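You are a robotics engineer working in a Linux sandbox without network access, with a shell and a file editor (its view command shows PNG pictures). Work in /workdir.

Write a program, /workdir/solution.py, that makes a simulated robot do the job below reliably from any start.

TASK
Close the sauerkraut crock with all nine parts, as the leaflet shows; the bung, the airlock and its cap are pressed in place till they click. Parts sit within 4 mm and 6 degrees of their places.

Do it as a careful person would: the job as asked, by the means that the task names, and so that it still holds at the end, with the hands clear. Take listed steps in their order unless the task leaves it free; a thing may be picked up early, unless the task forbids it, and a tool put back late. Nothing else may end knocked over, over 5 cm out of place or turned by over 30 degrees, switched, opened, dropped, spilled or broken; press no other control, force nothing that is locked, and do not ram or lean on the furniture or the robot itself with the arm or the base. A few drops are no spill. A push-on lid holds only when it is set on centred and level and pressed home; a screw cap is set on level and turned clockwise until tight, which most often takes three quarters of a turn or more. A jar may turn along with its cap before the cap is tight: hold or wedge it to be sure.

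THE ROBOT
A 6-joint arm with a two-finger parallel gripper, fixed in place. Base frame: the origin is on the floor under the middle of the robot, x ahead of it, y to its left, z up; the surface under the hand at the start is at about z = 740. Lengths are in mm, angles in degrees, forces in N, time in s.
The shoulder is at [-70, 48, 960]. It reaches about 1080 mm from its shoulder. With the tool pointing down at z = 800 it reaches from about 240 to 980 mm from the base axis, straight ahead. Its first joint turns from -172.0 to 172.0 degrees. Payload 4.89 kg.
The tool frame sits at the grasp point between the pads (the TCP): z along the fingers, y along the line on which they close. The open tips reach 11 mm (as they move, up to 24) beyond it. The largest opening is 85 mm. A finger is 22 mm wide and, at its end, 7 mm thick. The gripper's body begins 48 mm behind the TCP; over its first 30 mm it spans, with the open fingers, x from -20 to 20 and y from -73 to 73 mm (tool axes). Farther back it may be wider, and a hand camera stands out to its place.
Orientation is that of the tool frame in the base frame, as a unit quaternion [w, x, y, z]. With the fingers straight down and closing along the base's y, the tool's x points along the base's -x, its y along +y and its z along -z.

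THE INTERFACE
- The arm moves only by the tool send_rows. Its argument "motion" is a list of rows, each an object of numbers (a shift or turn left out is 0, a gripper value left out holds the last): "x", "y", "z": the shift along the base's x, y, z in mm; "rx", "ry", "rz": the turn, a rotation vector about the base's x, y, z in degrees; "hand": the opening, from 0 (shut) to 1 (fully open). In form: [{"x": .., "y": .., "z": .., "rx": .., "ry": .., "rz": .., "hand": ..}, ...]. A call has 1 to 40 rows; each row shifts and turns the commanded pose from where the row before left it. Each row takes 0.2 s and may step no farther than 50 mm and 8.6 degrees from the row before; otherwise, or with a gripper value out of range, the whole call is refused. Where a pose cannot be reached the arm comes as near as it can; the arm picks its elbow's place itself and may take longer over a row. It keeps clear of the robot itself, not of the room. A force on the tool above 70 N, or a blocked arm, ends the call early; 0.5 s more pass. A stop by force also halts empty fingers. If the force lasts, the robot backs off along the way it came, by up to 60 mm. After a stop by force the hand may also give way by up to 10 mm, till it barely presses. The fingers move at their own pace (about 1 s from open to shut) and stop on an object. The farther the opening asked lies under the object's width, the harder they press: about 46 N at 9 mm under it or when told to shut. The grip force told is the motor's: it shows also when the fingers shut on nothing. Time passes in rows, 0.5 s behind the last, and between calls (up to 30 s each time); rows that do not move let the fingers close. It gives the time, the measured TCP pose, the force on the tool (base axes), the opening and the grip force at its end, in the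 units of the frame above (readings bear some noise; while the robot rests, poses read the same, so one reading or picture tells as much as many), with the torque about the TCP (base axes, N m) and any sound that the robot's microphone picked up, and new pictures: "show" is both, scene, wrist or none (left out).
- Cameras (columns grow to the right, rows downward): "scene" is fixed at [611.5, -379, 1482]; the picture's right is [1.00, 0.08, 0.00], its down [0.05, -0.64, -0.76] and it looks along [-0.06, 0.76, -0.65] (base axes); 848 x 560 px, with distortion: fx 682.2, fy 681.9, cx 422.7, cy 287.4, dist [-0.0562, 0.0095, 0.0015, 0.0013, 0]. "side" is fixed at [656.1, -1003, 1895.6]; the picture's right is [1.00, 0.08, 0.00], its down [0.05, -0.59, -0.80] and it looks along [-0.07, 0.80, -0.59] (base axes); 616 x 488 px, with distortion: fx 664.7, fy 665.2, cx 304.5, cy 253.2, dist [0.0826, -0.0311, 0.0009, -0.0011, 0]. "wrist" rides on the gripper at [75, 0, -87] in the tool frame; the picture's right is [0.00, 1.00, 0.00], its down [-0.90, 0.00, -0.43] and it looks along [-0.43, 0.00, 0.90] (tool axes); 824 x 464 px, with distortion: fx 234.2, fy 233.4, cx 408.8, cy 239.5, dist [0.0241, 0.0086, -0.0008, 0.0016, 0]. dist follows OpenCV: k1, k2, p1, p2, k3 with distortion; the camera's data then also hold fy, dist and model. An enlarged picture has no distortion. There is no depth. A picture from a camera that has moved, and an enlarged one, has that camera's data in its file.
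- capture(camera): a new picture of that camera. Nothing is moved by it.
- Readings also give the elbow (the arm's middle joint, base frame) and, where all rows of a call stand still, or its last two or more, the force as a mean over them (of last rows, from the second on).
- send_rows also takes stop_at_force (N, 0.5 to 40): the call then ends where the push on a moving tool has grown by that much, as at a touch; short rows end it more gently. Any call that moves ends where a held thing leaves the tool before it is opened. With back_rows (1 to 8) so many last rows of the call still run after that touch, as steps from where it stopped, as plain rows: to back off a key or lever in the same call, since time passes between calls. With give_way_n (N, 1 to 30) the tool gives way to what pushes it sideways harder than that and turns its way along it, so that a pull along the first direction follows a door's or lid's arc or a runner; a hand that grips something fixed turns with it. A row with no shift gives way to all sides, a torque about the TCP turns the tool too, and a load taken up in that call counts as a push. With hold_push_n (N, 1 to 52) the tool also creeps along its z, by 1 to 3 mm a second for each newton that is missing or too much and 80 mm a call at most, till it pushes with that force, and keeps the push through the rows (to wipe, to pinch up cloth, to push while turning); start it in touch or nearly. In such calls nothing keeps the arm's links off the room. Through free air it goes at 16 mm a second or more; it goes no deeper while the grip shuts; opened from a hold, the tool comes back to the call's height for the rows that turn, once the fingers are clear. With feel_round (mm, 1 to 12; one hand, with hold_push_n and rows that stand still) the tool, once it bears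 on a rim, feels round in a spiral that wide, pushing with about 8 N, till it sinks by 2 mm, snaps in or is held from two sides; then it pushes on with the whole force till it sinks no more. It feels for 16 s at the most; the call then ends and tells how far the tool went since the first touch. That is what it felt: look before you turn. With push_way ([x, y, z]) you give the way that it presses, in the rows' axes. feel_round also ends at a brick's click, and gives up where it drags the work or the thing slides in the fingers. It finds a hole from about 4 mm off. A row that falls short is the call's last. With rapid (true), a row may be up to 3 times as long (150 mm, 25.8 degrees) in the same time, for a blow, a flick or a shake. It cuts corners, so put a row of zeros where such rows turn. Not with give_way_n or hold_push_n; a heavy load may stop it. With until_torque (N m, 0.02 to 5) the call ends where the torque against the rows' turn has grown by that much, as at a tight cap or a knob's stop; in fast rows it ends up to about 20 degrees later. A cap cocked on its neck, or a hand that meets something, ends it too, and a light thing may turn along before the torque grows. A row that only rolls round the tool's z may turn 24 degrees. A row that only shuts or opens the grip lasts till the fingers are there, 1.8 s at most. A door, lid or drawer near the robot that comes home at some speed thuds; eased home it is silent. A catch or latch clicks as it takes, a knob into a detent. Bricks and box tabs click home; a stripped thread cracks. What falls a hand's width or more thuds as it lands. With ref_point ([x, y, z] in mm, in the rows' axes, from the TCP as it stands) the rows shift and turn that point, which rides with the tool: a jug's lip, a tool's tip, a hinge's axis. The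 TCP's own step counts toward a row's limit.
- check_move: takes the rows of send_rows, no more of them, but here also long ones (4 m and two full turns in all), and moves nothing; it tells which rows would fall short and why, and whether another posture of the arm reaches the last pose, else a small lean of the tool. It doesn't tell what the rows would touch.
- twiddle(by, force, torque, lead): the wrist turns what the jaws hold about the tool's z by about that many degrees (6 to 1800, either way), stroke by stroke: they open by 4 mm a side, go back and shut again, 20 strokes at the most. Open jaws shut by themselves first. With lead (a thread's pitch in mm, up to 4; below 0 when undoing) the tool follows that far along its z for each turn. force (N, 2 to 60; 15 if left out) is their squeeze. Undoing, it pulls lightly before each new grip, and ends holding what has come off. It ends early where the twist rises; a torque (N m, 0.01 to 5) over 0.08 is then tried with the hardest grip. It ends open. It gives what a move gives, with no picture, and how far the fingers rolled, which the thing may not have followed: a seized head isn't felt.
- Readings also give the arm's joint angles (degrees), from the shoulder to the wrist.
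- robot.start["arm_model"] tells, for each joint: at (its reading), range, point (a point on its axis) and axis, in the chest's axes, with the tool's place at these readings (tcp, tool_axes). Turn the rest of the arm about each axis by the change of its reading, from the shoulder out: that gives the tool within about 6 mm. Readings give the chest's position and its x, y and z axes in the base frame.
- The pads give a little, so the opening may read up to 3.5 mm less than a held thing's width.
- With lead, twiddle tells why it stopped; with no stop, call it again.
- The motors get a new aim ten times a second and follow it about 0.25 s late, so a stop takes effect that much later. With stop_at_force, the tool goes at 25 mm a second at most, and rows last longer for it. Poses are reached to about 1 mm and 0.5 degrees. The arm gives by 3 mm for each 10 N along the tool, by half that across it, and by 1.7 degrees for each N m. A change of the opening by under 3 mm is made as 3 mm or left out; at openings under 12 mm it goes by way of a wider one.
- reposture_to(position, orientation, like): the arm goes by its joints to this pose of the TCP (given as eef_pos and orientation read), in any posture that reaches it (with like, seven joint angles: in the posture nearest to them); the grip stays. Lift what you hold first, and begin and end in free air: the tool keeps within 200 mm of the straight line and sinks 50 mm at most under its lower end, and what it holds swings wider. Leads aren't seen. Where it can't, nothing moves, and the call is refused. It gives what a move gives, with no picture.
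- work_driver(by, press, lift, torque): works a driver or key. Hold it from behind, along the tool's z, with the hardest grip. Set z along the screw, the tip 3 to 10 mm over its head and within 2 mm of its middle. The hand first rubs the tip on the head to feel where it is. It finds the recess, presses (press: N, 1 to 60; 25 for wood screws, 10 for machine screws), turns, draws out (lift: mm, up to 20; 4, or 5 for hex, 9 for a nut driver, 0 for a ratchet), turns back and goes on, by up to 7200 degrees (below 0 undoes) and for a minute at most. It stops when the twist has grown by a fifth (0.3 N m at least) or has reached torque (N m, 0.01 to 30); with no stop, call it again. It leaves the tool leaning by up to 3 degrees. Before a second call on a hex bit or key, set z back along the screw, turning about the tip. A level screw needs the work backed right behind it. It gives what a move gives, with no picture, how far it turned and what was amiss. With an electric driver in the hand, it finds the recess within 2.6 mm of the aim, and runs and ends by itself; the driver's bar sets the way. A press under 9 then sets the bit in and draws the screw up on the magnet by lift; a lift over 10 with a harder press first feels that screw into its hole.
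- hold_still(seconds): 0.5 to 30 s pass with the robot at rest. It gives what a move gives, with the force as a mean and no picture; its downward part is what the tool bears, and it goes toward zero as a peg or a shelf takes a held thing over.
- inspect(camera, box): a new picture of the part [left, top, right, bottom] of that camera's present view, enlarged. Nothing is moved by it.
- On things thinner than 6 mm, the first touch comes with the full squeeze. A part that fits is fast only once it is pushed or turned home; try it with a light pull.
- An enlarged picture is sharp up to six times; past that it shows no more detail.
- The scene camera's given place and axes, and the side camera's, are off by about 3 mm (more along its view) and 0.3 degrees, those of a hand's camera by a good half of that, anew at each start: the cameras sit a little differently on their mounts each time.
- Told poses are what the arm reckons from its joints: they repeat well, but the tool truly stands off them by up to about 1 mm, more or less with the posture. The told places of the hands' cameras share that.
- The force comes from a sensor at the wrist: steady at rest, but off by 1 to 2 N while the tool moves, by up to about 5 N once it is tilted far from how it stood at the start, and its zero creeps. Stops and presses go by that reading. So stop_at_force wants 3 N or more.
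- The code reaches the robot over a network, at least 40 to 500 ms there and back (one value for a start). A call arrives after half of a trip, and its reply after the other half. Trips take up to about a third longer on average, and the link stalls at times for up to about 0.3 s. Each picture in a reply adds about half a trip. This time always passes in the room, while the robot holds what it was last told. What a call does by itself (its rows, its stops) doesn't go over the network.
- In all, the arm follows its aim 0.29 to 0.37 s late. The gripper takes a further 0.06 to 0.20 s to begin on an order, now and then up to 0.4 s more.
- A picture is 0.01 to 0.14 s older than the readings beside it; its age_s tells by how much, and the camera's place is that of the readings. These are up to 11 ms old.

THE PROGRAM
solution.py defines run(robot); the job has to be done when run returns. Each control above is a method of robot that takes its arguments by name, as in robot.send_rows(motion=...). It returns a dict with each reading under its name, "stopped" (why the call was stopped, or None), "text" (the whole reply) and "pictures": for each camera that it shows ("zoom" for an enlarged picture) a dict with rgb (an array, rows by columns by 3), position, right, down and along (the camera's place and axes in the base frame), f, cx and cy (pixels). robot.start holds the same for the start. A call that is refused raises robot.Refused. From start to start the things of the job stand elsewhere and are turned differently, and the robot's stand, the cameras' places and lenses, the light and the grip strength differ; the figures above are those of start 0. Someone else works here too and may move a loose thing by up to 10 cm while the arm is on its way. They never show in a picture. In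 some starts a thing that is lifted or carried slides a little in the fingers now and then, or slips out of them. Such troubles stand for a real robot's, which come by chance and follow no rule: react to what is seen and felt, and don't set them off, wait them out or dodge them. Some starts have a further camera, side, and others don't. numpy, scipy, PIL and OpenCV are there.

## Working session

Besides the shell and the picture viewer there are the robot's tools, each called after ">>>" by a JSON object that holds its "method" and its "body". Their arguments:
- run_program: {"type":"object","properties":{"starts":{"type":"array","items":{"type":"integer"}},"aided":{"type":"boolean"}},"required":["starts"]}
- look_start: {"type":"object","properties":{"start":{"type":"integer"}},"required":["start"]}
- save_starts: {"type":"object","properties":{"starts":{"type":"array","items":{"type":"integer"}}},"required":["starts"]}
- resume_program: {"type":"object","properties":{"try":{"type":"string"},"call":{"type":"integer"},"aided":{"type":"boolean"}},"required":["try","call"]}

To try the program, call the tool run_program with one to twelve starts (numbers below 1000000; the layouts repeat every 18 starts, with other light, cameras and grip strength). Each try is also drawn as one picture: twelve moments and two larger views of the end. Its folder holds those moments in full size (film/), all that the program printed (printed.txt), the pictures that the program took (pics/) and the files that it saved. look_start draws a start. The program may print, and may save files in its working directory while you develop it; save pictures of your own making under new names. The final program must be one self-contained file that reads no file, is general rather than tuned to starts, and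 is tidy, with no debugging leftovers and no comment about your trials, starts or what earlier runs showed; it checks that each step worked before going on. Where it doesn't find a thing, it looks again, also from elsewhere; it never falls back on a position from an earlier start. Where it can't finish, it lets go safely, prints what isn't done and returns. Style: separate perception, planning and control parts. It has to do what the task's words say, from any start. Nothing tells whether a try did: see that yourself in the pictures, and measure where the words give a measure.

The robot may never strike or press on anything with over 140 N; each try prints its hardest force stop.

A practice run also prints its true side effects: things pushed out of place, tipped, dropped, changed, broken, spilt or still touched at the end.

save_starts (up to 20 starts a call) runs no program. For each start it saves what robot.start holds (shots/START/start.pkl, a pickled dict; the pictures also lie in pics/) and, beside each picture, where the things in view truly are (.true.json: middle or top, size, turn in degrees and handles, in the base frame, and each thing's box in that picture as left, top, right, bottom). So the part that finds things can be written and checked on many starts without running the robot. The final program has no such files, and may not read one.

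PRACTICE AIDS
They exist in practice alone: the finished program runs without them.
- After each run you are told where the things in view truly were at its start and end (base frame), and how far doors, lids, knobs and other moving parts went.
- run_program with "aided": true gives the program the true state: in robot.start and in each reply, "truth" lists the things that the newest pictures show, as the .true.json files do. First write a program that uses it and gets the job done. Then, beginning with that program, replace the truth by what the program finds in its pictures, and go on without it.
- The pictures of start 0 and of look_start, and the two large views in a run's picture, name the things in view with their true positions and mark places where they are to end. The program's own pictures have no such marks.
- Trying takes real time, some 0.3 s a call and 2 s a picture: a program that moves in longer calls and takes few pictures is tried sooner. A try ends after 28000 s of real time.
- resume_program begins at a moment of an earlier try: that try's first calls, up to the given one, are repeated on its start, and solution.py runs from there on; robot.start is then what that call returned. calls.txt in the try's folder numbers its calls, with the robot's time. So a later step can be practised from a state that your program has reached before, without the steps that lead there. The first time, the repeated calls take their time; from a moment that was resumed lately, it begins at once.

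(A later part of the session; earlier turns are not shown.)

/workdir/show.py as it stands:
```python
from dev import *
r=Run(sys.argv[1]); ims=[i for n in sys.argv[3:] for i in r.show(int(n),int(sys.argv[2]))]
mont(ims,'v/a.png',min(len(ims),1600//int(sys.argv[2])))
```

View /workdir/runs/010_start1/film.png

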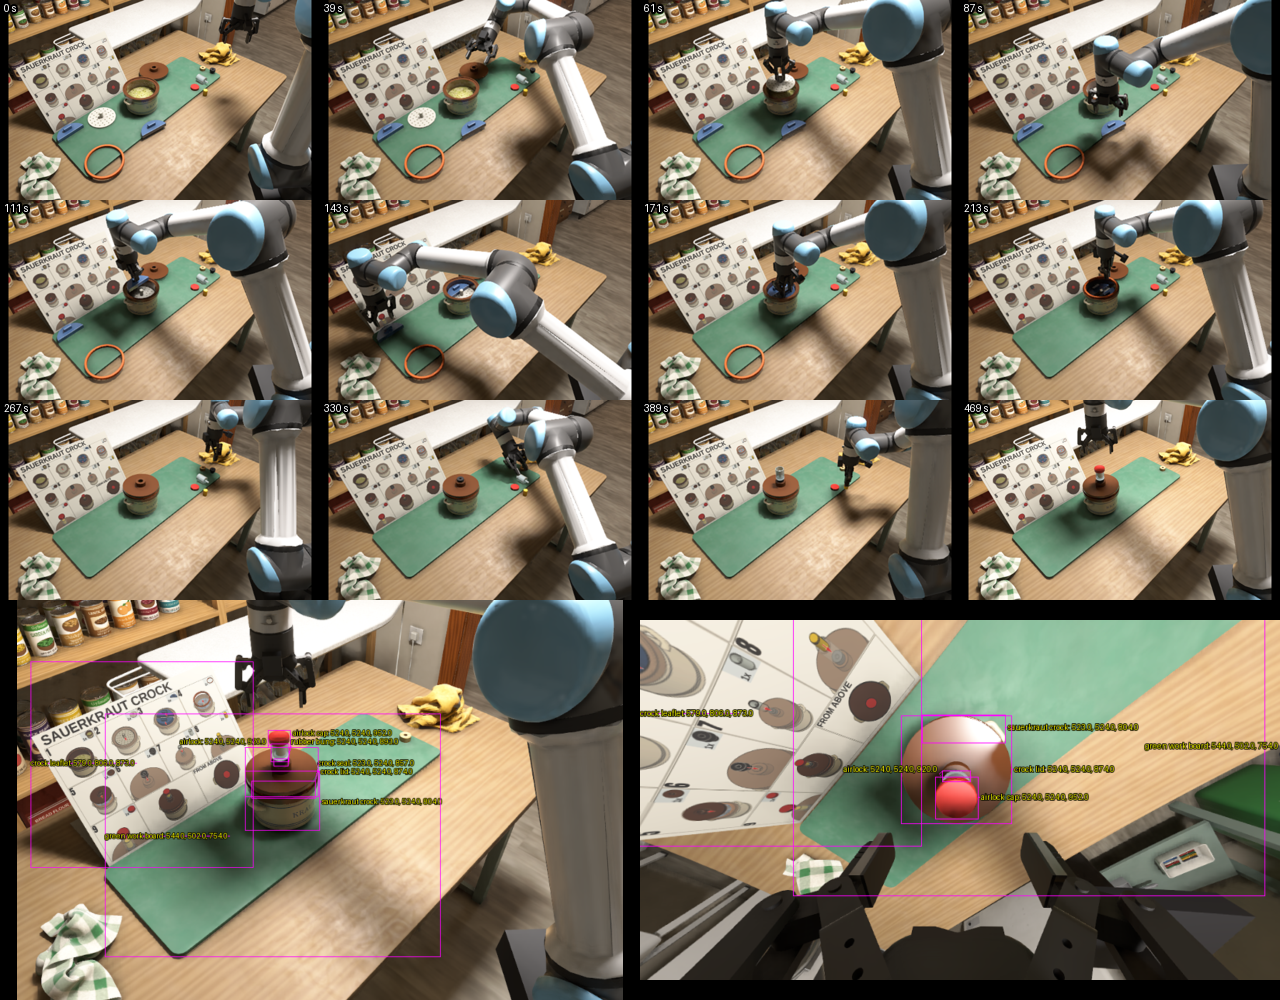

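```bash
cd /workdir; cat > lg.sh <<'E'
#!/bin/bash
# lg.sh RUN from-regex [nlines]
sed 's/{"joints allow[^}]*}//; s/, "joints allow[^]]*]//; s/"joints allow[^]]*], //; s/: the force on the tool changed by as much.*{/ {/; s/stopped in row/STOP/; s/array//; s/np.float64//g' runs/$1*/log.txt | awk -v r="$2" '$0~r{p=1} p' | grep -v "^study\|^transfer\|rows 3 \[ *-\?0\.[0-9]* *-\?[01]\.[0-9]* *-\?[01]\.[0-9]* *\]" | cut -c1-190 | head -${3:-60}
E
chmod +x lg.sh; ./lg.sh 010_start1/../010_start1/ xxx 2>/dev/null; sed -i 's|runs/$1\*/log.txt|$(ls -d runs/$1 runs/$1* 2>/dev/null \| head -1)/log.txt|' lg.sh; ./lg.sh 010_start1 "^line_up float" 50; echo; ./lg.sh 010_start13 "^line_up bung" 22; grep -h "=>" runs/010_start13/log.txt | sed 's/.*) \[/[/' | tr '\n' ' '
```

```text
line_up float [call 233, cpu 25]
   #234 t395.6 rows 28 [-73.5 304.7 194.6]   -> [ 524.8  524.5 1025.8] F [-0.6 -0.6  0.2] w 20.30 22.10  
  fit60 fit_body airlock v [69, 70] 0.70 [0.71, 0.7] mid [524.5 525.4 919.7] tilt 0.2 yaw 133.0 moved [0.7 0.2 0.3] 0.1deg
  fit61 fit_body float v [69, 70] 0.68 [0.68, 0.68] mid [526.3 525.2 995.5] tilt 0.3 yaw 94.1 moved [1.4 0.7 0. ] 0.6deg
   #237 t398.0 rows 5 [ -1.6  -0.1 -21.8]   -> [ 523.7  524.9 1004.3] F [-1.  -0.3  0.2] w 20.30 22.60  
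   #242 t409.0 rows 24 [ -0.6  -0.2 -23.5]  {'stop_at_force': 4} -> [523.7 524.7 980.4] F [-0.9 -0.4  0.3] w 20.30 22.00  
   #243 t410.4 rows 2 [0 0 0] hand 30.0  -> [523.6 524.8 980.4] F [-0.7 -0.3  0.2] w 30.00 0.00  
   #244 t411.9 rows 4 [-0.4 -0.4 20.2]   -> [523.6 524.  999.5] F [-1.3 -0.8 -0.3] w 30.00 0.00  
   #245 t413.5 rows 4 [-0.3  0.4 62.5]   -> [ 523.1  524.8 1062.3] F [-0.2 -0.9 -0.7] w 30.00 0.00  
   #246 t415.5 rows 2 [0 0 0] hand 85.0  -> [ 523.   525.  1062.2] F [-0.4 -0.9 -0.7] w 85.10 0.20  
check float [call 246, cpu 25]
  fit62 fit_body airlock v [71, 72] 0.74 [0.77, 0.71] mid [524.4 525.2 919.5] tilt 0.1 yaw 133.0 moved [-0.1 -0.1 -0.1] 0.1deg
  fit63 fit_body float v [71, 72] 0.79 [0.74, 0.88] mid [524.7 525.3 929.9] tilt 1.0 yaw 94.1 moved [ 0.2 -0.1  0.3] 0.9deg
   => ((0.32282754698598864, (0.39101393612932966), 0.9543740458243094), (0.7913493723532499)) [0.3 0.4 1. ]
take cap [call 248, cpu 25]
   #249 t420.0 rows 15 [  99.  -242.6 -198.3]   -> [621.9 281.4 864.6] F [-1.1 -0.4 -0.2] w 85.10 0.00  
  fit64 recognise cap v [73, 74] 0.76 [0.78, 0.75] mid [637.9 266.2 756.8] tilt 0.8 yaw 0.1 
   grip pitch 0 w 43 p [-0.   0.  24.9] lean 1 open 61
   #252 t423.3 rows 7 [ 17.1 -14.7 -28.9]   -> [638.7 266.8 835.3] F [-1.1 -0.1 -0.1] w 85.10 0.00  
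  fit65 fit_body cap v [73, 74, 75] 0.75 [0.78, 0.74, 0.74] mid [637.9 266.4 757.1] tilt 0.8 yaw 0.1 moved [-0.1  0.1  0.4] 0.1deg
   #254 t425.1 rows 2 [0 0 0] hand 61.0  -> [638.7 266.8 835.4] F [-1.4  0.3 -0.1] w 61.20 0.00  
   #255 t426.5 rows 3 [ -0.1  -0.1 -19.4]   -> [638.4 266.6 815.8] F [-1.1 -0.5  0. ] w 61.20 0.10  
   #256 t429.3 rows 10 [ -0.3  -0.2 -39.8]  {'stop_at_force': 6} -> [639.1 266.9 775.6] F [-0.5 -0.6  0.3] w 61.20 0.10  
   #257 t430.6 rows 3 [-1.  -0.5  0.4]   -> [637.9 265.9 776.7] F [-1.  -0.9  0.1] w 61.20 0.00  
   #261 t437.1 rows 3 [0 0 0] hand 38.0  -> [638.  266.8 775.7] F [-0.1 -0.8  0.5] w 42.40 21.90  
   #262 t438.4 rows 3 [ 0.3 -0.3 10.3]   -> [638.9 266.8 786. ] F [-0.8 -1.1  0.3] w 42.40 22.10  
   #263 t439.8 rows 3 [-0.2 -0.1 35. ]   -> [638.4 266.8 821.1] F [-0.8 -0.1 -1. ] w 42.40 22.10  
put cap [call 263, cpu 26]
line_up cap [call 263, cpu 26]
   #264 t444.0 rows 17 [-114.2  258.4  183. ]   -> [ 524.7  524.6 1003.8] F [-0.3 -0.7 -0.3] w 42.40 22.10  
  fit66 fit_body airlock v [76, 77] 0.75 [0.78, 0.72] mid [524.5 525.4 920.3] tilt 0.2 yaw 133.0 moved [0.1 0.1 0.7] 0.2deg
  fit67 fit_body cap v [76, 77] 0.63 [0.51, 0.74] mid [526.1 525.5 986. ] tilt 0.8 yaw 52.8 moved [1.1 0.8 0.7] 0.6deg
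   #267 t446.5 rows 5 [ -1.9  -0.1 -22.7]   -> [522.4 524.1 981.2] F [-1.4 -0.1  0.3] w 42.40 22.10  
   #272 t455.2 rows 17 [ -0.4  -0.8 -16.5]  {'stop_at_force': 4} -> [523.3 525.3 971.5] F [-1.5 -0.6  0.4] w 42.40 22.30 STOP 13 {'stopped in row 13': "the force on the tool changed by as mu
   #273 t459.9 rows 15 [0 0 0]  {'hold_push_n': 30, 'push_way': ([ 0.,  0., -1.])} -> [524.3 525.3 927.5] F [-1.2 -1.4 15.3] w 40.90 20.80  {'heard': 'snap'}
   #274 t462.3 rows 2 [0 0 0] hand 52.0  -> [524.3 525.2 927.7] F [-0.7 -0.7  0.1] w 52.40 0.00  
   #275 t465.3 rows 11 [-1.6 -0.7 62.9]   -> [522.8 524.  981.8] F [-0.3 -0.6 -1.2] w 52.40 0.10  
   #276 t466.7 rows 3 [-0.2  0.4 57.3]   -> [ 521.7  524.  1039.1] F [-0.8 -1.1 -0.2] w 52.40 0.00  
   #277 t468.4 rows 2 [0 0 0] hand 85.0  -> [ 521.7  524.  1038.9] F [-0.9 -0.9 -0.3] w 85.10 0.20  
check cap [call 277, cpu 26]
  fit68 fit_body airlock v [78, 79] 0.85 [0.82, 0.86] mid [524.2 525.8 920.5] tilt 0.6 yaw 133.0 moved [-0.3  0.5  0.2] 0.5deg
  fit69 fit_body cap v [78, 79] 0.67 [0.58, 0.76] mid [524.2 525.6 952.4] tilt 0.7 yaw 52.8 moved [-0.2  0.3 -0.4] 0.8deg
   => ((0.4838278142860706, (-0.642168438816185), 1.3092193148894067), 0.674791521188365) [ 0.5 -0.6  1.3]
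end cpu 26.62

line_up bung [call 165, cpu 20]
   #166 t264.7 rows 21 [-239.6  376.6  120.8]   -> [523.3 452.3 956.2] F [-1.  -0.   0.1] w 25.20 19.40  
  fit48 fit_body lid v [55, 56] 0.74 [0.79, 0.68] mid [523.6 452.5 875.4] tilt 0.1 yaw -50.9 moved [-0.1 -0.   0.2] 0.1deg
  fit49 fit_body bung v [55, 56] 0.46 [0.45, 0.48] mid [521.9 452.4 931.2] tilt 3.6 yaw 20.2 moved [-1.2 -0.2  0.3] 3.4deg
   #169 t266.8 rows 5 [ 0.2 -0.5  0.7]   -> [523.6 451.9 957.1] F [-0.8 -0.2  0.4] w 25.20 19.30  
  fit50 fit_body lid v [57, 58] 0.71 [0.77, 0.65] mid [523.6 452.5 875.3] tilt 0.1 yaw -50.9 moved [-0. -0. -0.] 0.0deg
  fit51 fit_body bung v [57, 58] 0.46 [0.45, 0.48] mid [524.  452.7 932. ] tilt 1.0 yaw 20.0 moved [ 0.3 -0.  -0.1] 0.8deg
   #172 t269.6 rows 5 [ -0.   -0.1 -23.1]   -> [524.2 452.2 934.2] F [-0.8 -0.1  1. ] w 29.20 48.40  
   #177 t277.1 rows 22 [  0.4  -0.1 -21.1]  {'stop_at_force': 4} -> [522.7 451.6 928.9] F [-1.3 -0.9  0.4] w 29.20 47.90 STOP 9 {'stopped in row 9': "the force on the tool changed by as much
   #178 t280.7 rows 15 [0 0 0]  {'hold_push_n': 30, 'push_way': ([ 0., -0., -1.])} -> [522.3 451.2 923. ] F [-9.4 -4.8 25.7] w 29.20 47.80  
   #179 t283.0 rows 2 [0 0 0] hand 39.0  -> [522.3 451.2 923.4] F [-1.7 -0.7  0.8] w 38.90 0.10  
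   #180 t284.3 rows 3 [ 1.3  0.6 15.6]   -> [524.8 451.9 925. ] F [-1.4 -0.9  0.4] w 38.90 0.10  
   #181 t285.8 rows 4 [-1.3 -0.  67. ]   -> [523.3 452.3 991.8] F [-0.9 -0.6  0.1] w 38.90 0.10  
   #182 t287.6 rows 2 [0 0 0] hand 85.0  -> [523.2 452.4 991.7] F [-1.3 -0.8  0.1] w 85.20 0.00  
check bung [call 182, cpu 20]
  fit52 fit_body lid v [59, 60] 0.67 [0.6, 0.75] mid [523.8 452.6 875.4] tilt 0.1 yaw -50.9 moved [0.2 0.1 0.1] 0.1deg
  fit53 fit_body bung v [59, 60] 0.84 [0.91, 0.78] mid [522.8 452.1 899. ] tilt 5.8 yaw 20.0 moved [-0.8 -0.4  5.2] 5.8deg
   => ((1.0775846263801907, (5.109685604126874), 5.713175996377857), 0.8447431291696711) [1.1 5.1 5.7]
take airlock [call 184, cpu 20]
   #185 t292.6 rows 19 [ 129.9 -420.6 -131.9]   -> [653.9  32.5 860.3] F [-0.9 -2.3  0.7] w 85.20 0.00  
  fit54 recognise airlock v [61, 62] 0.67 [0.73, 0.62] mid [647.6  67.1 757.3] tilt 90.2 yaw 16.9 
   grip pitch 45 w 36 p [13.   0.  56.3] lean 45 open 54
[0.2 0.8 0.2] [ 1.  -0.2  0.5] [ 0.5 -0.3  0.9] [ 0.2 -0.1  0.2] [ 0.6 -0.4  0.5] [1.1 5.1 5.7] [ 0.7 -0.5  1.1] [3.2 0.1 0.5] [ 0.5 -0.5  1.5] 
```

```bash
cd /workdir; ls runs/010_start1; sed -n '184,188p;273,275p' runs/010_start1/calls.txt | cut -c1-600; grep -m2 "#184\|#126" runs/010_start1/log.txt | cut -c130-600; python3 show.py 010_start13 400 49 51 53 2>&1 | tail -1
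```

```text
calls.txt
film
film.png
log.pkl
log.txt
pics
printed.txt
solution.py
184 301.9 s send_rows
185 305.6 s send_rows
186 307.8 s send_rows
187 309.4 s send_rows
188 310.9 s send_rows
273 459.9 s send_rows
274 462.3 s send_rows
275 465.3 s send_rows
n row 12: the force on the tool changed by as much as was asked; t {'stopped in row 12': "the force on the tool changed by as much as was asked; the commanded pose now lies on the row's line, as far along as the tool got"}
in row 8: the force on the tool changed by as much as was asked; th {'stopped in row 8': "the force on the tool changed by as much as was asked; the commanded pose now lies on the row's line, as far along as the tool got"}
```

View /workdir/v/a.png

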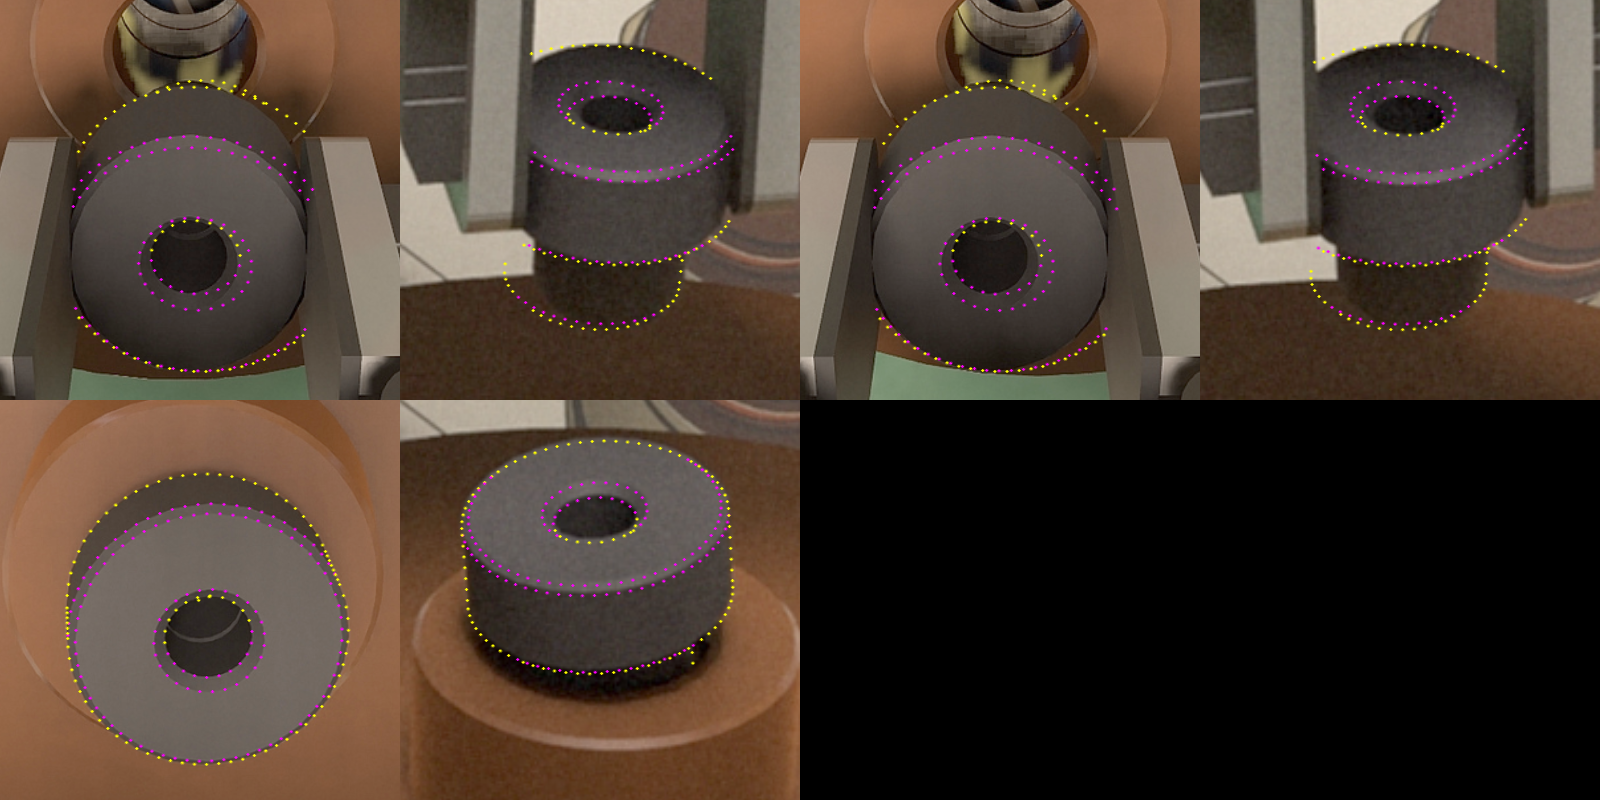

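```bash
cd /workdir
cat > xh.py <<'E'
import numpy as np
def mk(robot):
    def s(rows,tag='',**k):
        r=robot.send_rows(motion=rows,**k)
        print(tag,r['time'],r['eef_pos'],'F',r.get('mean force',r['ft_force']),'w',r['grip_width'],r['finger_force'],{a:str(b)[:150] for a,b in r.items() if a not in robot.start and a[:4] not in('join','mean','trut','stop')},(r['stopped'] or '')[:40]); return r
    def tr(*names):
        t=robot.capture(camera='scene').get('truth',[])
        print([(x['name'],x['centre']) for x in t if x['name'] in names])
    return s,tr
E
cat xh.py - > solution.py <<'E'
def run(robot):
    s,tr=mk(robot); print(robot.start['eef_pos'])
    s([{'x':-1.0}]+[{'x':0}]*2,'off')
    r=s([{'z':-1}]*18,'A',stop_at_force=8,give_way_n=1.5); print(r['text'][-500:])
    s([{'z':0}]*3,'rest'); tr('rubber bung')
    r=s([{'z':0}]*6,'B',hold_push_n=12,give_way_n=1.5); tr('rubber bung')
    r=s([{'z':0}]*6,'B',hold_push_n=25,give_way_n=1.5); tr('rubber bung')
    s([{'z':0}]*3,'rest')
    s([{'hand':39/85}]+[{'z':0}]*4,'open')
    s([{'z':0.5}]+[{'z':0}]*4,'up.5')
    s([{'z':5}]+[{'z':0}]*4,'up5');tr('rubber bung')
E
```

```text
(no output)
```

>>> {"method": "resume_program", "body": {"try": "010_start13", "call": 176, "aided": true}}

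```text
start 13: the program ran to its end; ended at 291 s after 13 calls; force stops 0; side effects: none; picture: runs/011_start13/film.png
truly, at the start (base frame, mm): sauerkraut crock middle [523.0, 453.0, 804.0], turned -45.0 degrees; press plate middle [444.0, 628.0, 770.0], turned -45.0 degrees; half-moon weight middle [439.0, 271.0, 757.0], turned 23.0 degrees; half-moon weight middle [366.0, 755.0, 769.0], turned -45.0 degrees; crock seal middle [272.0, 640.0, 757.0], turned -45.0 degrees; crock lid middle [826.0, 367.0, 768.0], turned 81.0 degrees; airlock float middle [680.0, 204.0, 769.0], turned 131.0 degrees; rubber bung middle [763.0, 76.0, 764.0], turned -137.0 degrees; airlock middle [647.0, 65.0, 758.0], turned 107.0 degrees; airlock cap middle [573.0, 196.0, 756.0], turned 101.0 degrees
truly, at the end (base frame, mm): sauerkraut crock middle [523.0, 453.0, 804.0], turned -45.0 degrees; press plate middle [523.0, 453.0, 825.0], turned -95.0 degrees; half-moon weight middle [548.0, 478.0, 830.0], turned -46.0 degrees; half-moon weight middle [498.0, 428.0, 830.0], turned 135.0 degrees; crock seal middle [523.0, 453.0, 857.0], turned -71.0 degrees; crock lid middle [524.0, 452.0, 874.0], turned 29.0 degrees; airlock float middle [680.0, 204.0, 769.0], turned 131.0 degrees; rubber bung middle [523.0, 452.0, 898.0], turned -116.0 degrees; airlock middle [647.0, 65.0, 758.0], turned 107.0 degrees; airlock cap middle [573.0, 196.0, 756.0], turned 101.0 degrees; green work board middle [544.0, 431.0, 754.0], turned -45.0 degrees; crock leaflet middle [580.0, 735.0, 873.0], turned -45.0 degrees
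[523.3, 452.0, 934.2]
off 275.9 [522.3, 451.8, 934.1] F [-1.07, -0.38, 0.56] w 29.2 47.9 {} 
A 278.0 [522.4, 451.5, 928.7] F [-0.9, 0.0, 0.8] w 29.2 48.0 {} stopped in row 8: the force on the tool 
578, 0.008]
ft_force: [-0.9, 0.0, 0.8]
ft_torque: [0.02, -0.11, -0.01]
grip_width: 29.2
finger_force: 48.0
joint angles: [32.3, 24.2, 0.0, 93.4, 120.1, 89.9, -77.1]
elbow: [202.8, 98.7, 1348.0]
joints allow a turn about the tool's z of: [250.0, -90.0]
chest position: [-0.1, -0.1, 960.0]
chest axes: [[1.0, 0.0, 0.0], [0.0, 1.0, 0.0], [0.0, 0.0, 1.0]]
stopped in row 8: the force on the tool changed by as much as was asked; the commanded pose now lies on the row's line, as far along as the tool got
rest 279.3 [522.4, 451.4, 928.7] F [-1.06, -0.59, 0.93] w 29.2 47.9 {} 
[('rubber bung', [523.0, 452.0, 903.0])]
B 281.3 [522.1, 451.2, 926.7] F [-2.51, -1.89, 8.97] w 29.2 47.0 {} 
[('rubber bung', [523.0, 452.0, 901.0])]
B 283.3 [522.0, 450.8, 923.7] F [-4.05, -2.59, 20.83] w 29.2 47.8 {} 
[('rubber bung', [523.0, 452.0, 898.0])]
rest 284.7 [522.1, 450.8, 923.7] F [-3.4, -0.95, 24.87] w 29.2 47.8 {} 
open 287.4 [522.0, 450.7, 923.9] F [-1.4, -0.81, 0.83] w 38.9 0.1 {} 
up.5 289.0 [520.9, 450.9, 914.8] F [-2.09, -0.83, 6.02] w 39.1 0.3 {} 
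up5 290.7 [521.0, 450.7, 917.9] F [-1.16, -0.63, 1.18] w 38.9 0.0 {} 
[('rubber bung', [523.0, 452.0, 898.0])]
```

```bash
cd /workdir; cat xh.py - > solution.py <<'E'
def run(robot):
    s,tr=mk(robot); print(robot.start['eef_pos'])
    s([{'x':0.3,'y':.4}]+[{'x':0}]*2,'off')
    r=s([{'z':-1}]*18,'A',stop_at_force=4); print(r['ft_torque'])
    for i in range(14):
        r=s([{'z':-1}]*2+[{'z':0}]*2,'step'); print('    ',r['ft_torque'],end=''); tr('rubber bung')
        if r.get('heard') or r['ft_force'][2]>50: break
E
```

```text
(no output)
```

>>> {"method": "resume_program", "body": {"try": "010_start13", "call": 176, "aided": true}}

```text
start 13: the program ran to its end; ended at 299 s after 28 calls; force stops 0; side effects: crock lid is still touched; crock bung is still touched; picture: runs/012_start13/film.png
truly, at the start (base frame, mm): sauerkraut crock middle [523.0, 453.0, 804.0], turned -45.0 degrees; press plate middle [444.0, 628.0, 770.0], turned -45.0 degrees; half-moon weight middle [439.0, 271.0, 757.0], turned 23.0 degrees; half-moon weight middle [366.0, 755.0, 769.0], turned -45.0 degrees; crock seal middle [272.0, 640.0, 757.0], turned -45.0 degrees; crock lid middle [826.0, 367.0, 768.0], turned 81.0 degrees; airlock float middle [680.0, 204.0, 769.0], turned 131.0 degrees; rubber bung middle [763.0, 76.0, 764.0], turned -137.0 degrees; airlock middle [647.0, 65.0, 758.0], turned 107.0 degrees; airlock cap middle [573.0, 196.0, 756.0], turned 101.0 degrees
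truly, at the end (base frame, mm): sauerkraut crock middle [524.0, 453.0, 804.0], turned -45.0 degrees; crock seal middle [524.0, 453.0, 857.0], turned -71.0 degrees; crock lid middle [525.0, 453.0, 874.0], turned 29.0 degrees; airlock float middle [680.0, 204.0, 769.0], turned 131.0 degrees; rubber bung middle [524.0, 452.0, 894.0], turned -116.0 degrees; airlock middle [647.0, 65.0, 758.0], turned 107.0 degrees; airlock cap middle [573.0, 196.0, 756.0], turned 101.0 degrees; green work board middle [545.0, 431.0, 754.0], turned -45.0 degrees; crock leaflet middle [580.0, 735.0, 873.0], turned -45.0 degrees
[523.3, 452.0, 934.2]
off 275.9 [523.3, 452.0, 934.2] F [-0.7, -0.69, 0.59] w 29.2 47.7 {} 
A 278.1 [523.6, 452.2, 928.5] F [-1.5, -0.2, 1.1] w 29.2 48.2 {} stopped in row 8: the force on the tool 
[0.02, -0.18, -0.01]
step 279.6 [522.8, 451.3, 928.8] F [-5.21, -2.49, 7.21] w 29.2 47.9 {} 
     [0.02, -0.05, -0.02][('rubber bung', [524.0, 452.0, 903.0])]
step 281.2 [522.7, 451.4, 927.8] F [-5.34, -4.71, 9.17] w 29.2 47.0 {} 
     [0.01, -0.02, -0.02][('rubber bung', [523.0, 452.0, 902.0])]
step 282.8 [522.7, 451.2, 927.0] F [-5.79, -3.18, 10.85] w 29.2 47.8 {} 
     [0.06, -0.04, -0.03][('rubber bung', [523.0, 452.0, 901.0])]
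step 284.4 [522.8, 451.5, 926.2] F [-6.31, -2.93, 13.32] w 29.2 47.3 {} 
     [0.04, -0.06, -0.01][('rubber bung', [523.0, 452.0, 901.0])]
step 286.0 [522.7, 451.1, 924.2] F [-6.5, -3.74, 13.64] w 29.2 48.3 {} 
     [0.09, 0.0, 0.0][('rubber bung', [523.0, 452.0, 899.0])]
step 287.6 [522.8, 451.1, 924.0] F [-7.36, -4.03, 18.46] w 29.2 47.4 {} 
     [0.08, -0.04, 0.0][('rubber bung', [524.0, 452.0, 899.0])]
step 289.2 [522.8, 451.1, 923.8] F [-7.73, -4.2, 20.51] w 29.2 47.3 {} 
     [0.07, -0.01, -0.01][('rubber bung', [524.0, 452.0, 898.0])]
step 290.8 [522.8, 451.4, 923.7] F [-8.66, -4.88, 24.76] w 29.2 48.1 {} 
     [0.09, 0.0, -0.01][('rubber bung', [524.0, 452.0, 898.0])]
step 292.4 [522.9, 451.4, 923.3] F [-9.51, -5.54, 28.73] w 29.2 48.3 {} 
     [0.05, 0.0, 0.0][('rubber bung', [524.0, 452.0, 898.0])]
step 294.0 [523.0, 451.5, 923.2] F [-10.01, -5.87, 31.13] w 29.2 47.8 {} 
     [0.08, 0.02, -0.01][('rubber bung', [524.0, 452.0, 897.0])]
step 295.6 [523.0, 451.5, 922.7] F [-10.81, -6.41, 34.97] w 29.2 47.9 {} 
     [0.05, -0.02, -0.01][('rubber bung', [524.0, 452.0, 897.0])]
step 297.2 [523.1, 451.6, 922.2] F [-11.84, -6.92, 38.88] w 29.2 47.6 {} 
     [0.03, 0.02, 0.0][('rubber bung', [524.0, 452.0, 897.0])]
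step 298.8 [523.4, 451.9, 917.3] F [-8.77, -4.65, 36.15] w 28.8 48.2 {'heard': 'snap'} 
     [-0.2, 0.16, -0.01][('rubber bung', [524.0, 452.0, 894.0])]
```

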